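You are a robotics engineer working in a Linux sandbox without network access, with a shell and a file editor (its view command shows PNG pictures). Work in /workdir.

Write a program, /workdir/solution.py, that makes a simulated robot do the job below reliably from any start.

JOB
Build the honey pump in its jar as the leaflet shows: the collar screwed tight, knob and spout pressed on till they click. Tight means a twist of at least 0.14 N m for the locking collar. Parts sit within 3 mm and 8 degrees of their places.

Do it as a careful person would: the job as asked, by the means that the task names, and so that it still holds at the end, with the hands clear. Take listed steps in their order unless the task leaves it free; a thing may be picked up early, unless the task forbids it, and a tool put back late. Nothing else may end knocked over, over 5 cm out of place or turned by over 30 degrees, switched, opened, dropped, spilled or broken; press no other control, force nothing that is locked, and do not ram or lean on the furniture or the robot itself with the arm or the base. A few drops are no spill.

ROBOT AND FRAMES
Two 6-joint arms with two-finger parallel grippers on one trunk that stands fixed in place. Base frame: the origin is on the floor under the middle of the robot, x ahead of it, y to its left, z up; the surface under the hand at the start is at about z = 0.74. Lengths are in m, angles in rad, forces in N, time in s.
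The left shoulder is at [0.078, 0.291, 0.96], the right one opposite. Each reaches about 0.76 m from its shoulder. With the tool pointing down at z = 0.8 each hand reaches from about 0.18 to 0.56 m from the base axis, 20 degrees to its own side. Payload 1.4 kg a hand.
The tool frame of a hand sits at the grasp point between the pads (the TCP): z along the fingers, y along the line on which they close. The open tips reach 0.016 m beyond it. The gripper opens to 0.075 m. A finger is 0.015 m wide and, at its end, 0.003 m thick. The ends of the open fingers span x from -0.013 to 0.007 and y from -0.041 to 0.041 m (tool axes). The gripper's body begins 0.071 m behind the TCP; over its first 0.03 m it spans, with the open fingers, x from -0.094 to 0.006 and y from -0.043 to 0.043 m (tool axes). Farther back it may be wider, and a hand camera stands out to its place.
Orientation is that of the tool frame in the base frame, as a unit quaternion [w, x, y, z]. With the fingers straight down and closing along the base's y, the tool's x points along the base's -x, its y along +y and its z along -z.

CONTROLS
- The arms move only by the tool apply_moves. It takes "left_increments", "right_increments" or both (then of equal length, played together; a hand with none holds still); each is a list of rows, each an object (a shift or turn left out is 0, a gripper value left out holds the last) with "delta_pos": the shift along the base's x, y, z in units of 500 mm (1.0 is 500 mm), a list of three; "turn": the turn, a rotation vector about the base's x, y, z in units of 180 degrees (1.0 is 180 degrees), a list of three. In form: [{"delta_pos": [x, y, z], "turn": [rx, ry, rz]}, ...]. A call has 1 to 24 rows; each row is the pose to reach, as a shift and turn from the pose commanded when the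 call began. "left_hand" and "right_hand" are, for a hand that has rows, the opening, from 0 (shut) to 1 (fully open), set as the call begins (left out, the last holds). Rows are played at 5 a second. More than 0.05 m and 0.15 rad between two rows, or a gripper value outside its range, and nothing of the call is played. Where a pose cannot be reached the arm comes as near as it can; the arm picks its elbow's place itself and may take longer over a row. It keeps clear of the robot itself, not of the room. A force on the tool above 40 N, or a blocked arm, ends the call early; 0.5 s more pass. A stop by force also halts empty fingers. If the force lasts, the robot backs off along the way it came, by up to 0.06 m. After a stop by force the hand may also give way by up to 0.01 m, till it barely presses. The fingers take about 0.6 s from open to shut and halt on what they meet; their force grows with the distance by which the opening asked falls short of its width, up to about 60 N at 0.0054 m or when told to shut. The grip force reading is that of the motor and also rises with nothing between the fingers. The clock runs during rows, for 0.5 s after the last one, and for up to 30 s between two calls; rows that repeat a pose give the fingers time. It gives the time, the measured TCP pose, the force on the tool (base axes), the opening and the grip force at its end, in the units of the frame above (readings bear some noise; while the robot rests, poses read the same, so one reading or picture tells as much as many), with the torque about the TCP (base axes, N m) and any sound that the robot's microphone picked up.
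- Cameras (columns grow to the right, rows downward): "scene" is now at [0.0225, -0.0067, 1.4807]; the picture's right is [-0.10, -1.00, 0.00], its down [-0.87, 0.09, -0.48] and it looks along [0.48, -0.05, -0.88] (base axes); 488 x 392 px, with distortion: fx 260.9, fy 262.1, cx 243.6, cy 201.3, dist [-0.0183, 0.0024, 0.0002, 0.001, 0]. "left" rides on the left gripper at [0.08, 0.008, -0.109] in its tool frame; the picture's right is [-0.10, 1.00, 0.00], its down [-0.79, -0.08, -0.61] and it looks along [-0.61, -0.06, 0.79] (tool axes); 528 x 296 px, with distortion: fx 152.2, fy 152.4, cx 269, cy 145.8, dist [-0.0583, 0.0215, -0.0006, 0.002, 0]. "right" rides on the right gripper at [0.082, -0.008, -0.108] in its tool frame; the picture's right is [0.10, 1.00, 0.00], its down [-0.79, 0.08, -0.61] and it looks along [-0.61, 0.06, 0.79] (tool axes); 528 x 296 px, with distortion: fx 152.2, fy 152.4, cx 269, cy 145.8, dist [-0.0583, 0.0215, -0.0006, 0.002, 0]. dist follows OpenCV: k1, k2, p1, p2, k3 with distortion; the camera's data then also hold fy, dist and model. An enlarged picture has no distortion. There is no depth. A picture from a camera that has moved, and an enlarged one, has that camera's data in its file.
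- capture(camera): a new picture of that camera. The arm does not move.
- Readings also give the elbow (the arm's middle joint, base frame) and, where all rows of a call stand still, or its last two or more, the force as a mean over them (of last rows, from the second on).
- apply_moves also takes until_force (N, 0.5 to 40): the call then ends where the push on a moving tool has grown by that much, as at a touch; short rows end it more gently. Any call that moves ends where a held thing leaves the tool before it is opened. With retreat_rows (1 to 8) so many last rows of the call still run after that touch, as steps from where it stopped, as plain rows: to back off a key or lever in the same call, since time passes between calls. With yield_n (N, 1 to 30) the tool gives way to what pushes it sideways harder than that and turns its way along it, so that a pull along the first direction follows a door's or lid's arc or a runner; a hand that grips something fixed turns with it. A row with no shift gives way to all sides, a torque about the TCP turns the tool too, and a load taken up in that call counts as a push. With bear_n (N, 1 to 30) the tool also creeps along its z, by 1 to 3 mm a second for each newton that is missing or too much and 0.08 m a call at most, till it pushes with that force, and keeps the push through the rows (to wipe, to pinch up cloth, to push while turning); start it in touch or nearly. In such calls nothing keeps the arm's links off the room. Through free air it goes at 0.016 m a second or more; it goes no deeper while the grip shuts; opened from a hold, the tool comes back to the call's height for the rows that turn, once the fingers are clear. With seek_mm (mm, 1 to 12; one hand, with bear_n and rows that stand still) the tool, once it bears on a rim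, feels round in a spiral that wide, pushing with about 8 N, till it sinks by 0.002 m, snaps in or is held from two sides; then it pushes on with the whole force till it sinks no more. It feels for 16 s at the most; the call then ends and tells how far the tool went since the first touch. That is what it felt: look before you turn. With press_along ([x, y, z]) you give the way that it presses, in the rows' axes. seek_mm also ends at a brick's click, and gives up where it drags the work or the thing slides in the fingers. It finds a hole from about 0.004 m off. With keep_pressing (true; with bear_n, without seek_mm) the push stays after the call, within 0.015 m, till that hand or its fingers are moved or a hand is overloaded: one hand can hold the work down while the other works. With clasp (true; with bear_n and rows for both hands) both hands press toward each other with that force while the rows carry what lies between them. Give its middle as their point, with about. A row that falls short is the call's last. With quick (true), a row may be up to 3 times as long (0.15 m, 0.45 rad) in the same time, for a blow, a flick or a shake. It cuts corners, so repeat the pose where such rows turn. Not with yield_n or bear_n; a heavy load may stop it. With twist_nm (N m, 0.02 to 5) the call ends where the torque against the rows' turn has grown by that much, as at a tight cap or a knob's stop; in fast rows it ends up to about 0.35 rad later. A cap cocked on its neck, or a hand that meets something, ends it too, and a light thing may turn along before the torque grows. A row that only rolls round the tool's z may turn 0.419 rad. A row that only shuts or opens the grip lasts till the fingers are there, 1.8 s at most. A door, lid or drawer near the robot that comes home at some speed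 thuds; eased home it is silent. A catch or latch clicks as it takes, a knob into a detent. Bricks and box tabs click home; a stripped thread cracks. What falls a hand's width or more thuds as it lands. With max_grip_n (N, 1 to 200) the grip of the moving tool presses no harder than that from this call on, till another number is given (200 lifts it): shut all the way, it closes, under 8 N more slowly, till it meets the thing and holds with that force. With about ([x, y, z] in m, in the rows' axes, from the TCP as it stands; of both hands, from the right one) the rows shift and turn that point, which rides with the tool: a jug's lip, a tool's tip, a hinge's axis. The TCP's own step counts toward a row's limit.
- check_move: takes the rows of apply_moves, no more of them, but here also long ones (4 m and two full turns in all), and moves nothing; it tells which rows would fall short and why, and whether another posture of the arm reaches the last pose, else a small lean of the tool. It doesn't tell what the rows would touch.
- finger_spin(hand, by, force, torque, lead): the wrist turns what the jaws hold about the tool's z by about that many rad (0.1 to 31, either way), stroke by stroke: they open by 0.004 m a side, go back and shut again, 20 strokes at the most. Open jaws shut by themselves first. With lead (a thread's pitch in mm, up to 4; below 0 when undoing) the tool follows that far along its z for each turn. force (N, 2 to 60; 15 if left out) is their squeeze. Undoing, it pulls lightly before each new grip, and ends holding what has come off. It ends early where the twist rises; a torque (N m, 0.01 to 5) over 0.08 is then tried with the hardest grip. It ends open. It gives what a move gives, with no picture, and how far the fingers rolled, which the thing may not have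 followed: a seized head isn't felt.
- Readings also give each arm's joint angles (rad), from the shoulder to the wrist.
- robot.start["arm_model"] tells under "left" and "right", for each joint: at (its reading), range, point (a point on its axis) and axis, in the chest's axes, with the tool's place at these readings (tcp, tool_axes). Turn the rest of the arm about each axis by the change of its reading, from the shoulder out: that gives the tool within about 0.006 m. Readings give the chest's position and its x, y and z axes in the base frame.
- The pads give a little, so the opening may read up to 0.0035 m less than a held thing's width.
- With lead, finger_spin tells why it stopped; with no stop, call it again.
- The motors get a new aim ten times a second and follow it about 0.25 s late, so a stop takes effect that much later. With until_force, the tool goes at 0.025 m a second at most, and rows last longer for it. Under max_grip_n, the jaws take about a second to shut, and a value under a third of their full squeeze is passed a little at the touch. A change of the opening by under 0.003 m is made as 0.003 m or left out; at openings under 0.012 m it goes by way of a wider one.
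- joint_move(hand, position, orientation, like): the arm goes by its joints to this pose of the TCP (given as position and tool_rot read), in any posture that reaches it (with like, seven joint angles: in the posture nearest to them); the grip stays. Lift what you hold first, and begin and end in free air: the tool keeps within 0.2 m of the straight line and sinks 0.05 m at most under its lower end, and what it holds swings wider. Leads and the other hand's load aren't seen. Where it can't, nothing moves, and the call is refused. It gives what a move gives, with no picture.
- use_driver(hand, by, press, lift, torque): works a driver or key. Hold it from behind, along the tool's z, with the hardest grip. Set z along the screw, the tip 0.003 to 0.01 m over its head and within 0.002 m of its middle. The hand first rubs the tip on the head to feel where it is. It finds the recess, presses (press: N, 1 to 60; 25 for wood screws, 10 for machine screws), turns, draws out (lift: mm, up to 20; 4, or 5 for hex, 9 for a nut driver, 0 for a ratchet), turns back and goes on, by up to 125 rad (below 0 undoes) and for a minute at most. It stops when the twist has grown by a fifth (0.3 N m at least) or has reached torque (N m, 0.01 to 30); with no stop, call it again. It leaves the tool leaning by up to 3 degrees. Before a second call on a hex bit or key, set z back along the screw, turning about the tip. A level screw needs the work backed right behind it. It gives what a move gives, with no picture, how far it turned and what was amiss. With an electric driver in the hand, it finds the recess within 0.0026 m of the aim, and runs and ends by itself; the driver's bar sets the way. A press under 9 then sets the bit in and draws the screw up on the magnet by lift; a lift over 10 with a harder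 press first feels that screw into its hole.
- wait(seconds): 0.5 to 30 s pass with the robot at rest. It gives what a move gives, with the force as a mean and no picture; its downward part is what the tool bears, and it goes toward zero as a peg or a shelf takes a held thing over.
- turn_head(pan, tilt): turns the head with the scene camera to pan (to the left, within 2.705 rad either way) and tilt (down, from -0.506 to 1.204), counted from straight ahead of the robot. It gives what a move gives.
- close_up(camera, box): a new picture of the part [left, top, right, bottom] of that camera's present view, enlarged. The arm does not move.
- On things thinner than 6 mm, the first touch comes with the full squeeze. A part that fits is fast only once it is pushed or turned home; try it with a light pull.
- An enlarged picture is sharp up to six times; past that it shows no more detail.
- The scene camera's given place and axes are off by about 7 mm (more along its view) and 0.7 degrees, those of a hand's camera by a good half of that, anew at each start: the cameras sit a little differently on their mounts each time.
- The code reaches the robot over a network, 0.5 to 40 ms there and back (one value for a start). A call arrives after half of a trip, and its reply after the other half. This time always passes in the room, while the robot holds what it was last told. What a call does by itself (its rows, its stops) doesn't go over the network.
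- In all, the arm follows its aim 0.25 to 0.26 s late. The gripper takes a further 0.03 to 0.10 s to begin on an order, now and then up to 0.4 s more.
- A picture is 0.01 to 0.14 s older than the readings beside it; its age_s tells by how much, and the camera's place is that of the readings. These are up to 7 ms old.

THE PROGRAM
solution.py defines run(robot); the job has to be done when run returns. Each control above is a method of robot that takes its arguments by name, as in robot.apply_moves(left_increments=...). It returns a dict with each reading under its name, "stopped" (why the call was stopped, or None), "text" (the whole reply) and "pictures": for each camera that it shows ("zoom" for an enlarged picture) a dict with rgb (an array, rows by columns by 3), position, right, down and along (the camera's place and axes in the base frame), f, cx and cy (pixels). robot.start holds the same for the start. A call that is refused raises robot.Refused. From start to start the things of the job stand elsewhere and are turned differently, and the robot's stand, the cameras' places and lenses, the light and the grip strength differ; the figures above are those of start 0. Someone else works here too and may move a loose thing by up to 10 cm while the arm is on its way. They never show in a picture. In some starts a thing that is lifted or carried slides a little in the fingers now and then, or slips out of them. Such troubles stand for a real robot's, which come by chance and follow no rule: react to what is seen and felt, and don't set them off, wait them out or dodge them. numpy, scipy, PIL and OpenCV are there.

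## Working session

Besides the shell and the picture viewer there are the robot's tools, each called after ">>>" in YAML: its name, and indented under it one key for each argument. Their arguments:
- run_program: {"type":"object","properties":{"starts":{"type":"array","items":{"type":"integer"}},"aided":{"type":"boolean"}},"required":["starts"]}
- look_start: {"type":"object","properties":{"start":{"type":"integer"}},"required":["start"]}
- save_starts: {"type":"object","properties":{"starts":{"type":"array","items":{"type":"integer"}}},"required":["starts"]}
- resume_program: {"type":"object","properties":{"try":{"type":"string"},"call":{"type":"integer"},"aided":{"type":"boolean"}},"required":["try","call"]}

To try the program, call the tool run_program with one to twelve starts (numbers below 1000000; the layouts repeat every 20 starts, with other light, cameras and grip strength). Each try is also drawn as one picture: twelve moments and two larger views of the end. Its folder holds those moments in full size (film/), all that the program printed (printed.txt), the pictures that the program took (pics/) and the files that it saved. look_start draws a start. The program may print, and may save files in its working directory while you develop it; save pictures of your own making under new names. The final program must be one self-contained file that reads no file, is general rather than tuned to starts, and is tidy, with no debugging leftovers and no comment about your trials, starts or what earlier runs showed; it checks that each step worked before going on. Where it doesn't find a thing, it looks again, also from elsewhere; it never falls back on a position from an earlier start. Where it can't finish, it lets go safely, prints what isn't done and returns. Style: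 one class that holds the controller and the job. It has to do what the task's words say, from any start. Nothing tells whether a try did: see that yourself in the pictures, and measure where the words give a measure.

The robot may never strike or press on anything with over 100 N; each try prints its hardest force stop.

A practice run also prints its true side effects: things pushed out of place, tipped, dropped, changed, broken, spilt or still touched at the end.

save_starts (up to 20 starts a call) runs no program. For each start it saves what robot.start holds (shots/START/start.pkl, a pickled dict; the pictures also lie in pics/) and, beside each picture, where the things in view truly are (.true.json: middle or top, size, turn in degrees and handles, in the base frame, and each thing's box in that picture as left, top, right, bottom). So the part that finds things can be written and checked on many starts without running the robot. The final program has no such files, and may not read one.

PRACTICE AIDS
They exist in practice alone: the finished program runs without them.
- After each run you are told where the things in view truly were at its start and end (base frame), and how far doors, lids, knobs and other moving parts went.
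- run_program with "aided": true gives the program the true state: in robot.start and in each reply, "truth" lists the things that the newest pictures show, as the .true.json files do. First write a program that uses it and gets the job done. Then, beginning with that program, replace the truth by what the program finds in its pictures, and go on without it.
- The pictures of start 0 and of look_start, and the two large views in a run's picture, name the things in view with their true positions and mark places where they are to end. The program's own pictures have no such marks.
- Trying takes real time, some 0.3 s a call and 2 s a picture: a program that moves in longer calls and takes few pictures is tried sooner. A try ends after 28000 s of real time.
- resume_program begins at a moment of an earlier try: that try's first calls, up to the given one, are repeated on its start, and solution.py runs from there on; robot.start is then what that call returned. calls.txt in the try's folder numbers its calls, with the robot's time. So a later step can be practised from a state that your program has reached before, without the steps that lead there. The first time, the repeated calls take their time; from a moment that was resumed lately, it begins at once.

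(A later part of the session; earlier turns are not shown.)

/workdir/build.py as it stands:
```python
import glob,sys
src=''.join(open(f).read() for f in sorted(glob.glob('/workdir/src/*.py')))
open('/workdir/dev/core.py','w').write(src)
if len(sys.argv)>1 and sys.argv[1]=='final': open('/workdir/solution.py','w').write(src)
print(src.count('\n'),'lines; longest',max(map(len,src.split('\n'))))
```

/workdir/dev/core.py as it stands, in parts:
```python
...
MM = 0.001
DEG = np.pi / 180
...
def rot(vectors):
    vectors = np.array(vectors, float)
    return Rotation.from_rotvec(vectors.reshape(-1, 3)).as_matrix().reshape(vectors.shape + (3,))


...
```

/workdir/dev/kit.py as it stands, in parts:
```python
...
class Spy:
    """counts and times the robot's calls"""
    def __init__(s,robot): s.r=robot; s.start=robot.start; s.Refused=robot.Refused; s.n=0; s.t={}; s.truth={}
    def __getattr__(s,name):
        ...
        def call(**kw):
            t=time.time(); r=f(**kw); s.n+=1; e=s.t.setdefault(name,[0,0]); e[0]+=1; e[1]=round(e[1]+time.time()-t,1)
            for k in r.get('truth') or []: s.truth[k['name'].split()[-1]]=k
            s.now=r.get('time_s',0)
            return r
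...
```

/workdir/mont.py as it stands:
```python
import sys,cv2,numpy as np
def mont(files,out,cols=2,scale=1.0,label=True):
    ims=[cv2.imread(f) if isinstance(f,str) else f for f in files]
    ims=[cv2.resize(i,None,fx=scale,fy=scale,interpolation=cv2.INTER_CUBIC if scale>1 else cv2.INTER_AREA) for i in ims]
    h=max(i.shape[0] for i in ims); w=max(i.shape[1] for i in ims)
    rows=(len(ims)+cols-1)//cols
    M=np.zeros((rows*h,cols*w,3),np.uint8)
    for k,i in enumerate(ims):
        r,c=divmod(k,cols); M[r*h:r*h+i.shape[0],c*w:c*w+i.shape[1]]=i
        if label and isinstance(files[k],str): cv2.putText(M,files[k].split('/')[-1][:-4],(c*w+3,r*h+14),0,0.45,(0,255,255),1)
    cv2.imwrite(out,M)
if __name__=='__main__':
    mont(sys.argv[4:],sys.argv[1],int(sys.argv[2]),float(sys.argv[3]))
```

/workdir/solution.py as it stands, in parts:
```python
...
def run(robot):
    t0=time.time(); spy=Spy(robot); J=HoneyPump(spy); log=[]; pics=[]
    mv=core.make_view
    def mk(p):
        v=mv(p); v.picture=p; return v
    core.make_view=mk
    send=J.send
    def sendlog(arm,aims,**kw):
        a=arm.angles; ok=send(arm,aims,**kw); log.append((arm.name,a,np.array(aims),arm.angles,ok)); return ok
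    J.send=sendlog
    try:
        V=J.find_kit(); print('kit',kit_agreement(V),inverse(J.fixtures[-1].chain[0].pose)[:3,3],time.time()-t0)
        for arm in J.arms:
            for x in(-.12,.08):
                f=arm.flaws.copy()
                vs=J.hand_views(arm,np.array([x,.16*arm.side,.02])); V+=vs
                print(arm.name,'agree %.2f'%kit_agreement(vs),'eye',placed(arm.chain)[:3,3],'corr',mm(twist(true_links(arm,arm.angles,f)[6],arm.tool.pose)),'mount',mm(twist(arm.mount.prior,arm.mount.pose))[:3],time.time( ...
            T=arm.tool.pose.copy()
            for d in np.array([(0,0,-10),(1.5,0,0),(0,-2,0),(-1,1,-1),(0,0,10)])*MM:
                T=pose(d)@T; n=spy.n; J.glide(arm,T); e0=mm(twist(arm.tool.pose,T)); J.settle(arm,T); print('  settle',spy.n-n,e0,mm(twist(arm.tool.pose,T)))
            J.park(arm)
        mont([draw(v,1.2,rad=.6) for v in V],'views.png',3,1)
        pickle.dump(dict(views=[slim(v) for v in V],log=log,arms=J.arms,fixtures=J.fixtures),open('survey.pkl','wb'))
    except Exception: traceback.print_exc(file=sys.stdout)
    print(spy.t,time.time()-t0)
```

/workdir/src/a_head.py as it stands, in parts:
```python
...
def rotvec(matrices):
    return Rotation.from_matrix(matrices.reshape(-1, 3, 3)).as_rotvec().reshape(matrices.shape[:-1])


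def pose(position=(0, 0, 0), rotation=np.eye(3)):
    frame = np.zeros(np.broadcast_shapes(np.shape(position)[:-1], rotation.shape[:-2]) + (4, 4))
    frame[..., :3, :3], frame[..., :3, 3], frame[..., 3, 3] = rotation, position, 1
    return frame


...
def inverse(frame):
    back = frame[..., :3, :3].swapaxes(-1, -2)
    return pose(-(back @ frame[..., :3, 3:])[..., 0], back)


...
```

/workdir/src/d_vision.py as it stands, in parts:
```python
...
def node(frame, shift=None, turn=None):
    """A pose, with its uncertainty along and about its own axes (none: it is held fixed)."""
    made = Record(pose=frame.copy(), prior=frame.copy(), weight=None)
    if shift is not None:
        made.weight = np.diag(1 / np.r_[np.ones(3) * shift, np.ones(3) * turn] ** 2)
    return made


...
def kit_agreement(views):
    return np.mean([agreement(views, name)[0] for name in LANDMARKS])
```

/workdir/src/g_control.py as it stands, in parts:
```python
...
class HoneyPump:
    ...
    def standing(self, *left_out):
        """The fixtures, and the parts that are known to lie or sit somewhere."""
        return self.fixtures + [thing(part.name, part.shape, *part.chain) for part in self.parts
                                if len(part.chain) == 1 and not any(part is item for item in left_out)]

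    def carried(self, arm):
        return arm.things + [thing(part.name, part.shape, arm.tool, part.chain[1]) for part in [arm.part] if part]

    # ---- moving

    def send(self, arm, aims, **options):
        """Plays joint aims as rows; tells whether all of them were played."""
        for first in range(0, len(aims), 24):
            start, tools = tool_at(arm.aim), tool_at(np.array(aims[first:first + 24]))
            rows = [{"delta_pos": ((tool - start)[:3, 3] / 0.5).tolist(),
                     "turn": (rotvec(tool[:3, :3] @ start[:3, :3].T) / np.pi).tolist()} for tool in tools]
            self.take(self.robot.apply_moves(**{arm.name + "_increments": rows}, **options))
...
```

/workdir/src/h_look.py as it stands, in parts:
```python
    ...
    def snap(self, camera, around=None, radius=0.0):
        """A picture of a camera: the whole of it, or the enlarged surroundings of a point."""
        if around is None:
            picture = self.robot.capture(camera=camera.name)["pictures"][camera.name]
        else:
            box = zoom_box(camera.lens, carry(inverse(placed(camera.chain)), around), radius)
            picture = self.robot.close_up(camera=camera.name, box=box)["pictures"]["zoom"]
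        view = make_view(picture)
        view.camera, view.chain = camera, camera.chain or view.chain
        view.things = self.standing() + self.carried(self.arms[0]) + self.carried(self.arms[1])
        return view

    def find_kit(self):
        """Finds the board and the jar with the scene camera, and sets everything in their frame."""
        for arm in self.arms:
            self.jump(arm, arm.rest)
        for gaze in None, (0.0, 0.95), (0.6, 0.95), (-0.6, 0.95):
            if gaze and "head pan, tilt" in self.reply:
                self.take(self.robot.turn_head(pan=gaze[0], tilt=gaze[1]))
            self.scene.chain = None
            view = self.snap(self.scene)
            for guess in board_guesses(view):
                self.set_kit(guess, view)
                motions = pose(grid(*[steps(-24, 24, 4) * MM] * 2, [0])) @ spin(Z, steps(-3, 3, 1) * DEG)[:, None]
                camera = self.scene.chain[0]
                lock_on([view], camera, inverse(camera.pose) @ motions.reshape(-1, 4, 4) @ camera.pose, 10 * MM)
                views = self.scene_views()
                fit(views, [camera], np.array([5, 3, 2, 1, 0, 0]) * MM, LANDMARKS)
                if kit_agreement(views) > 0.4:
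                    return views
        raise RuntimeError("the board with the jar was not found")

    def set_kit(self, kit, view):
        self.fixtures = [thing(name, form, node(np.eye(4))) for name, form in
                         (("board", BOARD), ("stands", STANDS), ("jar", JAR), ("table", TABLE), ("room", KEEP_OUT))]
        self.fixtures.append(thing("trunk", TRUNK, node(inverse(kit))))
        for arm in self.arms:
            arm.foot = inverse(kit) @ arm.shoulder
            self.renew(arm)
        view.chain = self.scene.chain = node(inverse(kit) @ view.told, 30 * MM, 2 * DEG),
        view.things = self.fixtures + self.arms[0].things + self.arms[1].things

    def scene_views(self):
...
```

>>> run_program:
  starts: [3,2]

```text
start 3: the program ran to its end; ended at 7 s after 10 calls; force stops 0; side effects: none; picture: runs/012_start3/film.png
truly, at the start (base frame, m): pump body middle [0.421, 0.097, 0.81], turned -10.0 degrees; valve ball middle [0.29, 0.12, 0.768], turned -90.0 degrees; valve ball middle [0.29, 0.03, 0.768], turned -90.0 degrees; pump spring middle [0.538, 0.128, 0.767], turned -32.0 degrees; pump plunger middle [0.451, 0.179, 0.796], turned -64.0 degrees; jar lid middle [0.492, -0.3, 0.768], turned 6.0 degrees; portion ring middle [0.336, -0.082, 0.759], turned -25.0 degrees; locking collar middle [0.228, -0.26, 0.761], turned -5.0 degrees; pump knob middle [0.367, -0.341, 0.766], turned 110.0 degrees; pump spout middle [0.238, -0.356, 0.752], turned -119.0 degrees; honey jar middle [0.415, -0.085, 0.799], turned -90.0 degrees; pump board middle [0.385, -0.085, 0.77], turned -90.0 degrees; green staff t-shirt middle [0.4, -0.505, 0.784], its own corners (two of the hem, then the upper outer ends) [[0.304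, -0.523, 0.742], [0.415, -0.489, 0.741], [0.306, -0.603, 0.749], [0.324, -0.443, 0.741]], the middle of its top edge [0.506, -0.535, 0.746], 12% lying open
truly, at the end (base frame, m): pump body middle [0.421, 0.097, 0.81], turned -10.0 degrees; valve ball middle [0.29, 0.12, 0.768], turned -90.0 degrees; valve ball middle [0.29, 0.03, 0.768], turned -90.0 degrees; pump plunger middle [0.451, 0.179, 0.796], turned -64.0 degrees; jar lid middle [0.492, -0.3, 0.768], turned 6.0 degrees; portion ring middle [0.336, -0.082, 0.759], turned -25.0 degrees; locking collar middle [0.228, -0.26, 0.761], turned -5.0 degrees; pump knob middle [0.367, -0.341, 0.766], turned 110.0 degrees; pump spout middle [0.238, -0.356, 0.752], turned -119.0 degrees; green staff t-shirt middle [0.4, -0.505, 0.784], its own corners (two of the hem, then the upper outer ends) [[0.304, -0.523, 0.742], [0.415, -0.489, 0.741], [0.306, -0.603, 0.749], [0.324, -0.443, 0.741]], the middle of its top edge [0.506, -0.535, 0.746], 12% lying open; honey jar middle [0.415, -0.085, 0.799], turned -90.0 degrees; pump board middle [0.385, -0.085, 0.77], turned -90.0 degrees
kit 0.7442887262408652 [ 0.42  -0.08   0.754] 3.9583067893981934
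Traceback (most recent call last):
  File "solution.py", line 18, in run
    vs=J.hand_views(arm,np.array([x,.16*arm.side,.02])); V+=vs
  File "/workdir/dev/core.py", line 1008, in hand_views
    return self.look(arm, around, radius) if self.go_to_watch(arm, around, (0.34, 0.39, 0.45), worth) else []
           ~~~~~~~~~^^^^^^^^^^^^^^^^^^^^^
  File "/workdir/dev/core.py", line 976, in look
    self.place_hand(arm, views[0])
    ~~~~~~~~~~~~~~~^^^^^^^^^^^^^^^
  File "/workdir/dev/core.py", line 968, in place_hand
    raise RuntimeError(f"the {arm.name} camera did not make out the kit")
RuntimeError: the left camera did not make out the kit
{'joint_move': [2, 1.2], 'capture': [2, 0.9], 'close_up': [5, 1.8], 'apply_moves': [1, 1.4]} 6.255695104598999

start 2: the program ran to its end; ended at 7 s after 10 calls; force stops 0; side effects: none; picture: runs/012_start2/film.png
truly, at the start (base frame, m): pump body middle [0.559, 0.221, 0.81], turned -114.0 degrees; valve ball middle [0.44, 0.22, 0.768], turned -90.0 degrees; valve ball middle [0.44, 0.13, 0.768], turned -90.0 degrees; pump spring middle [0.705, 0.209, 0.751], turned -91.0 degrees; pump plunger middle [0.403, 0.265, 0.796], turned -58.0 degrees; jar lid middle [0.639, -0.198, 0.768], turned -26.0 degrees; portion ring middle [0.524, -0.216, 0.759], turned -84.0 degrees; locking collar middle [0.705, -0.007, 0.753], turned -107.0 degrees; pump knob middle [0.385, 0.033, 0.761], turned -26.0 degrees; pump spout middle [0.471, 0.006, 0.766], turned 18.0 degrees; pump board middle [0.535, 0.015, 0.77], turned -90.0 degrees; honey jar middle [0.565, 0.015, 0.799], turned -90.0 degrees
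truly, at the end (base frame, m): pump body middle [0.559, 0.221, 0.81], turned -114.0 degrees; valve ball middle [0.44, 0.22, 0.768], turned -90.0 degrees; valve ball middle [0.44, 0.13, 0.768], turned -90.0 degrees; pump spring middle [0.705, 0.209, 0.751], turned -91.0 degrees; pump plunger middle [0.403, 0.265, 0.796], turned -58.0 degrees; jar lid middle [0.639, -0.198, 0.768], turned -26.0 degrees; portion ring middle [0.524, -0.216, 0.759], turned -84.0 degrees; locking collar middle [0.705, -0.007, 0.753], turned -107.0 degrees; pump knob middle [0.385, 0.033, 0.761], turned -26.0 degrees; pump spout middle [0.471, 0.006, 0.766], turned 18.0 degrees; honey jar middle [0.565, 0.015, 0.799], turned -90.0 degrees; pump board middle [0.535, 0.015, 0.77], turned -90.0 degrees; green staff t-shirt middle [0.55, -0.405, 0.784], its own corners (two of the hem, then the upper outer ends) [[0.454, -0.423, 0.742], [0.565, -0.389, 0.741], [0.456, -0.503, 0.749], [0.474, -0.343, 0.741]], the middle of its top edge [0.656, -0.435, 0.746], 12% lying open
kit 0.6941826796467233 [ 0.585 -0.035  0.754] 4.262714147567749
Traceback (most recent call last):
  File "solution.py", line 18, in run
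    vs=J.hand_views(arm,np.array([x,.16*arm.side,.02])); V+=vs
  File "/workdir/dev/core.py", line 1008, in hand_views
    return self.look(arm, around, radius) if self.go_to_watch(arm, around, (0.34, 0.39, 0.45), worth) else []
           ~~~~~~~~~^^^^^^^^^^^^^^^^^^^^^
  File "/workdir/dev/core.py", line 976, in look
    self.place_hand(arm, views[0])
    ~~~~~~~~~~~~~~~^^^^^^^^^^^^^^^
  File "/workdir/dev/core.py", line 968, in place_hand
    raise RuntimeError(f"the {arm.name} camera did not make out the kit")
RuntimeError: the left camera did not make out the kit
{'joint_move': [2, 1.5], 'capture': [2, 1.0], 'close_up': [5, 1.8], 'apply_moves': [1, 1.4]} 6.579535722732544
```

```bash
cd /workdir && ls runs/012_start3/pics | head -30; python3 mont.py /tmp/a.png 3 1.2 runs/012_start3/pics/*.png
```

```text
000_left.json
000_left.png
000_right.json
000_right.png
000_scene.json
000_scene.png
003_scene.json
003_scene.png
004_zoom.json
004_zoom.png
005_zoom.json
005_zoom.png
006_zoom.json
006_zoom.png
007_zoom.json
007_zoom.png
009_left.json
009_left.png
010_zoom.json
010_zoom.png
```

View /tmp/a.png

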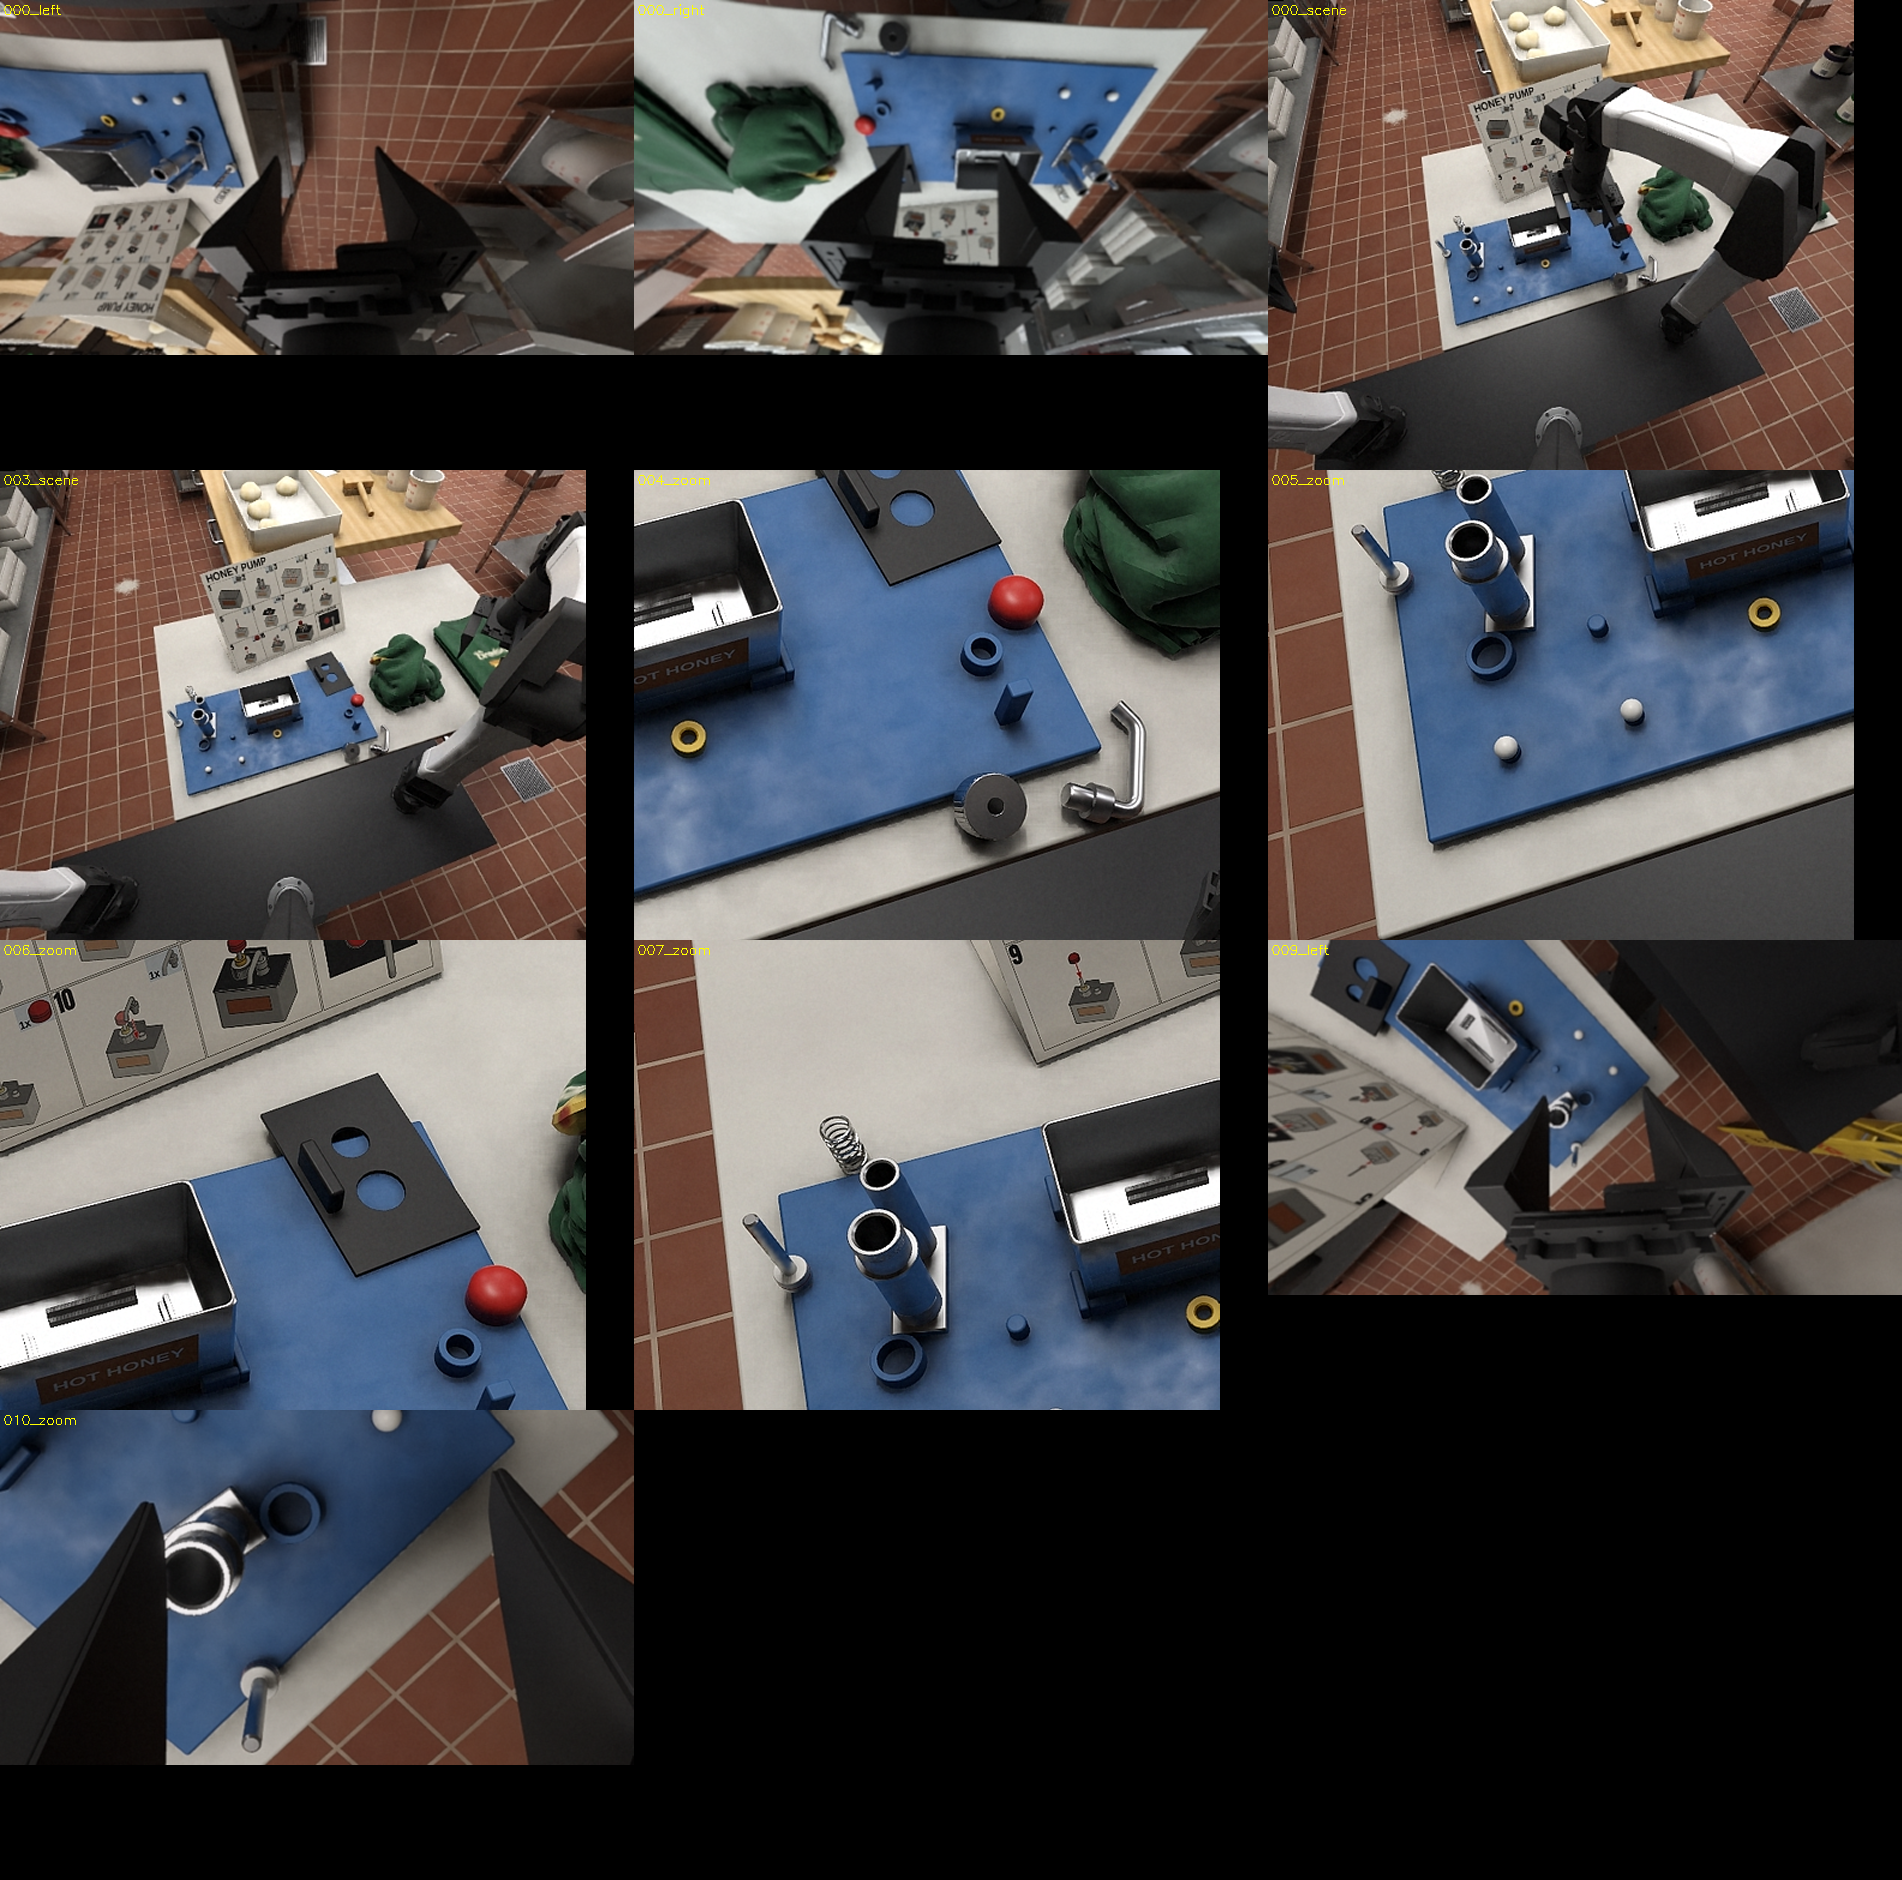

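```bash
cd /workdir && python3 - <<'E'
s=open('dev/kit.py').read()
s=s.replace("s.n=0; s.t={}; s.truth={}","s.n=0; s.t={}; s.truth={}; s.tape=[robot.start]")
s=s.replace("            s.now=r.get","            s.tape.append((name,kw,r))\n            s.now=r.get")
s+='''
class Replay:
    def __init__(s,run):
        s.tape=pickle.load(open(f'/workdir/runs/{run}/tape.pkl','rb')); s.start=s.tape[0]; s.k=0; s.Refused=KeyError
    def __getattr__(s,name):
        def call(**kw):
            s.k+=1; n,_,r=s.tape[s.k]; assert n==name,(s.k,n,name); return r
        return call
'''
open('dev/kit.py','w').write(s)
s=open('solution.py').read()
s=s.replace("    print(spy.t","    pickle.dump(spy.tape,open('tape.pkl','wb'))\n    print(spy.t")
open('solution.py','w').write(s)
s=open('src/h_look.py').read()
s=s.replace('''                if kit_agreement(views) > 0.4:
                    return views''','''                if kit_agreement(views) > 0.4:
                    kit = view.told @ inverse(camera.pose)
                    ray = kit[:3, 3] - view.told[:3, 3]
                    self.set_kit(pose(kit[:3, 3] + ray * (guess - kit)[2, 3] / ray[2], rot(rotvec(kit[:3, :3]) * Z)))
                    return views''')
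s=s.replace('''                self.set_kit(guess, view)
''','''                self.set_kit(guess)
                camera = node(inverse(guess) @ view.told, 30 * MM, 2 * DEG)
                view.chain, view.things, self.scene.chain = (camera,), self.things(), (camera,)
''').replace("                camera = self.scene.chain[0]\n","")
s=s.replace("def set_kit(self, kit, view):","def set_kit(self, kit):").replace('''        view.chain = self.scene.chain = node(inverse(kit) @ view.told, 30 * MM, 2 * DEG),
        view.things = self.fixtures + self.arms[0].things + self.arms[1].things
''','')
s=s.replace('''        view.camera, view.chain = camera, camera.chain or view.chain
        view.things = self.standing() + self.carried(self.arms[0]) + self.carried(self.arms[1])
''','''        view.camera, view.chain, view.things = camera, camera.chain or view.chain, self.things()
''')
open('src/h_look.py','w').write(s)
s=open('src/g_control.py').read()
s=s.replace('''    # ---- moving''','''    def things(self):
        return self.standing() + self.carried(self.arms[0]) + self.carried(self.arms[1])

    # ---- moving''')
open('src/g_control.py','w').write(s)
E
python3 build.py
```

```text
1012 lines; longest 121
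```

>>> run_program:
  starts: [3]

```text
start 3: the program ran to its end; ended at 7 s after 10 calls; force stops 0; side effects: none; picture: runs/013_start3/film.png
truly, at the start (base frame, m): pump body middle [0.421, 0.097, 0.81], turned -10.0 degrees; valve ball middle [0.29, 0.12, 0.768], turned -90.0 degrees; valve ball middle [0.29, 0.03, 0.768], turned -90.0 degrees; pump spring middle [0.538, 0.128, 0.767], turned -32.0 degrees; pump plunger middle [0.451, 0.179, 0.796], turned -64.0 degrees; jar lid middle [0.492, -0.3, 0.768], turned 6.0 degrees; portion ring middle [0.336, -0.082, 0.759], turned -25.0 degrees; locking collar middle [0.228, -0.26, 0.761], turned -5.0 degrees; pump knob middle [0.367, -0.341, 0.766], turned 110.0 degrees; pump spout middle [0.238, -0.356, 0.752], turned -119.0 degrees; honey jar middle [0.415, -0.085, 0.799], turned -90.0 degrees; pump board middle [0.385, -0.085, 0.77], turned -90.0 degrees; green staff t-shirt middle [0.4, -0.505, 0.784], its own corners (two of the hem, then the upper outer ends) [[0.304, -0.523, 0.742], [0.415, -0.489, 0.741], [0.306, -0.603, 0.749], [0.324, -0.443, 0.741]], the middle of its top edge [0.506, -0.535, 0.746], 12% lying open
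truly, at the end (base frame, m): pump body middle [0.421, 0.097, 0.81], turned -10.0 degrees; valve ball middle [0.29, 0.12, 0.768], turned -90.0 degrees; valve ball middle [0.29, 0.03, 0.768], turned -90.0 degrees; pump plunger middle [0.451, 0.179, 0.796], turned -64.0 degrees; jar lid middle [0.492, -0.3, 0.768], turned 6.0 degrees; portion ring middle [0.336, -0.082, 0.759], turned -25.0 degrees; locking collar middle [0.228, -0.26, 0.761], turned -5.0 degrees; pump knob middle [0.367, -0.341, 0.766], turned 110.0 degrees; pump spout middle [0.238, -0.356, 0.752], turned -119.0 degrees; green staff t-shirt middle [0.4, -0.505, 0.784], its own corners (two of the hem, then the upper outer ends) [[0.304, -0.523, 0.742], [0.415, -0.489, 0.741], [0.306, -0.603, 0.749], [0.324, -0.443, 0.741]], the middle of its top edge [0.506, -0.535, 0.746], 12% lying open; honey jar middle [0.415, -0.085, 0.799], turned -90.0 degrees; pump board middle [0.385, -0.085, 0.77], turned -90.0 degrees
kit 0.7449627477172757 [ 0.4178 -0.0827  0.754 ] 3.8075616359710693
Traceback (most recent call last):
  File "solution.py", line 18, in run
    vs=J.hand_views(arm,np.array([x,.16*arm.side,.02])); V+=vs
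  File "/workdir/dev/core.py", line 1012, in hand_views
    return self.look(arm, around, radius) if self.go_to_watch(arm, around, (0.34, 0.39, 0.45), worth) else []
           ~~~~~~~~~^^^^^^^^^^^^^^^^^^^^^
  File "/workdir/dev/core.py", line 980, in look
    self.place_hand(arm, views[0])
    ~~~~~~~~~~~~~~~^^^^^^^^^^^^^^^
  File "/workdir/dev/core.py", line 972, in place_hand
    raise RuntimeError(f"the {arm.name} camera did not make out the kit")
RuntimeError: the left camera did not make out the kit
{'joint_move': [2, 1.2], 'capture': [2, 1.0], 'close_up': [5, 1.7], 'apply_moves': [1, 1.3]} 6.087000608444214
```

```bash
cd /workdir && ls && wc -l src/*.py dev/*.py
```

```text
__pycache__
build.py
dev
kin0.py
mont.py
old
pics
runs
shots
solution.py
src
start0
tab.py
    95 src/a_head.py
    90 src/b_shapes.py
    70 src/c_parts.py
   305 src/d_vision.py
   169 src/e_arm.py
   179 src/g_control.py
   104 src/h_look.py
  1012 dev/core.py
    17 dev/geo0.py
    46 dev/kit.py
    51 dev/models0.py
    91 dev/rb.py
    56 dev/shapefit.py
    10 dev/show.py
    28 dev/t1.py
    30 dev/t2.py
    24 dev/t3.py
    10 dev/t4.py
     9 dev/t5.py
    31 dev/t6.py
    22 dev/t7.py
    32 dev/t8.py
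  2481 total
```

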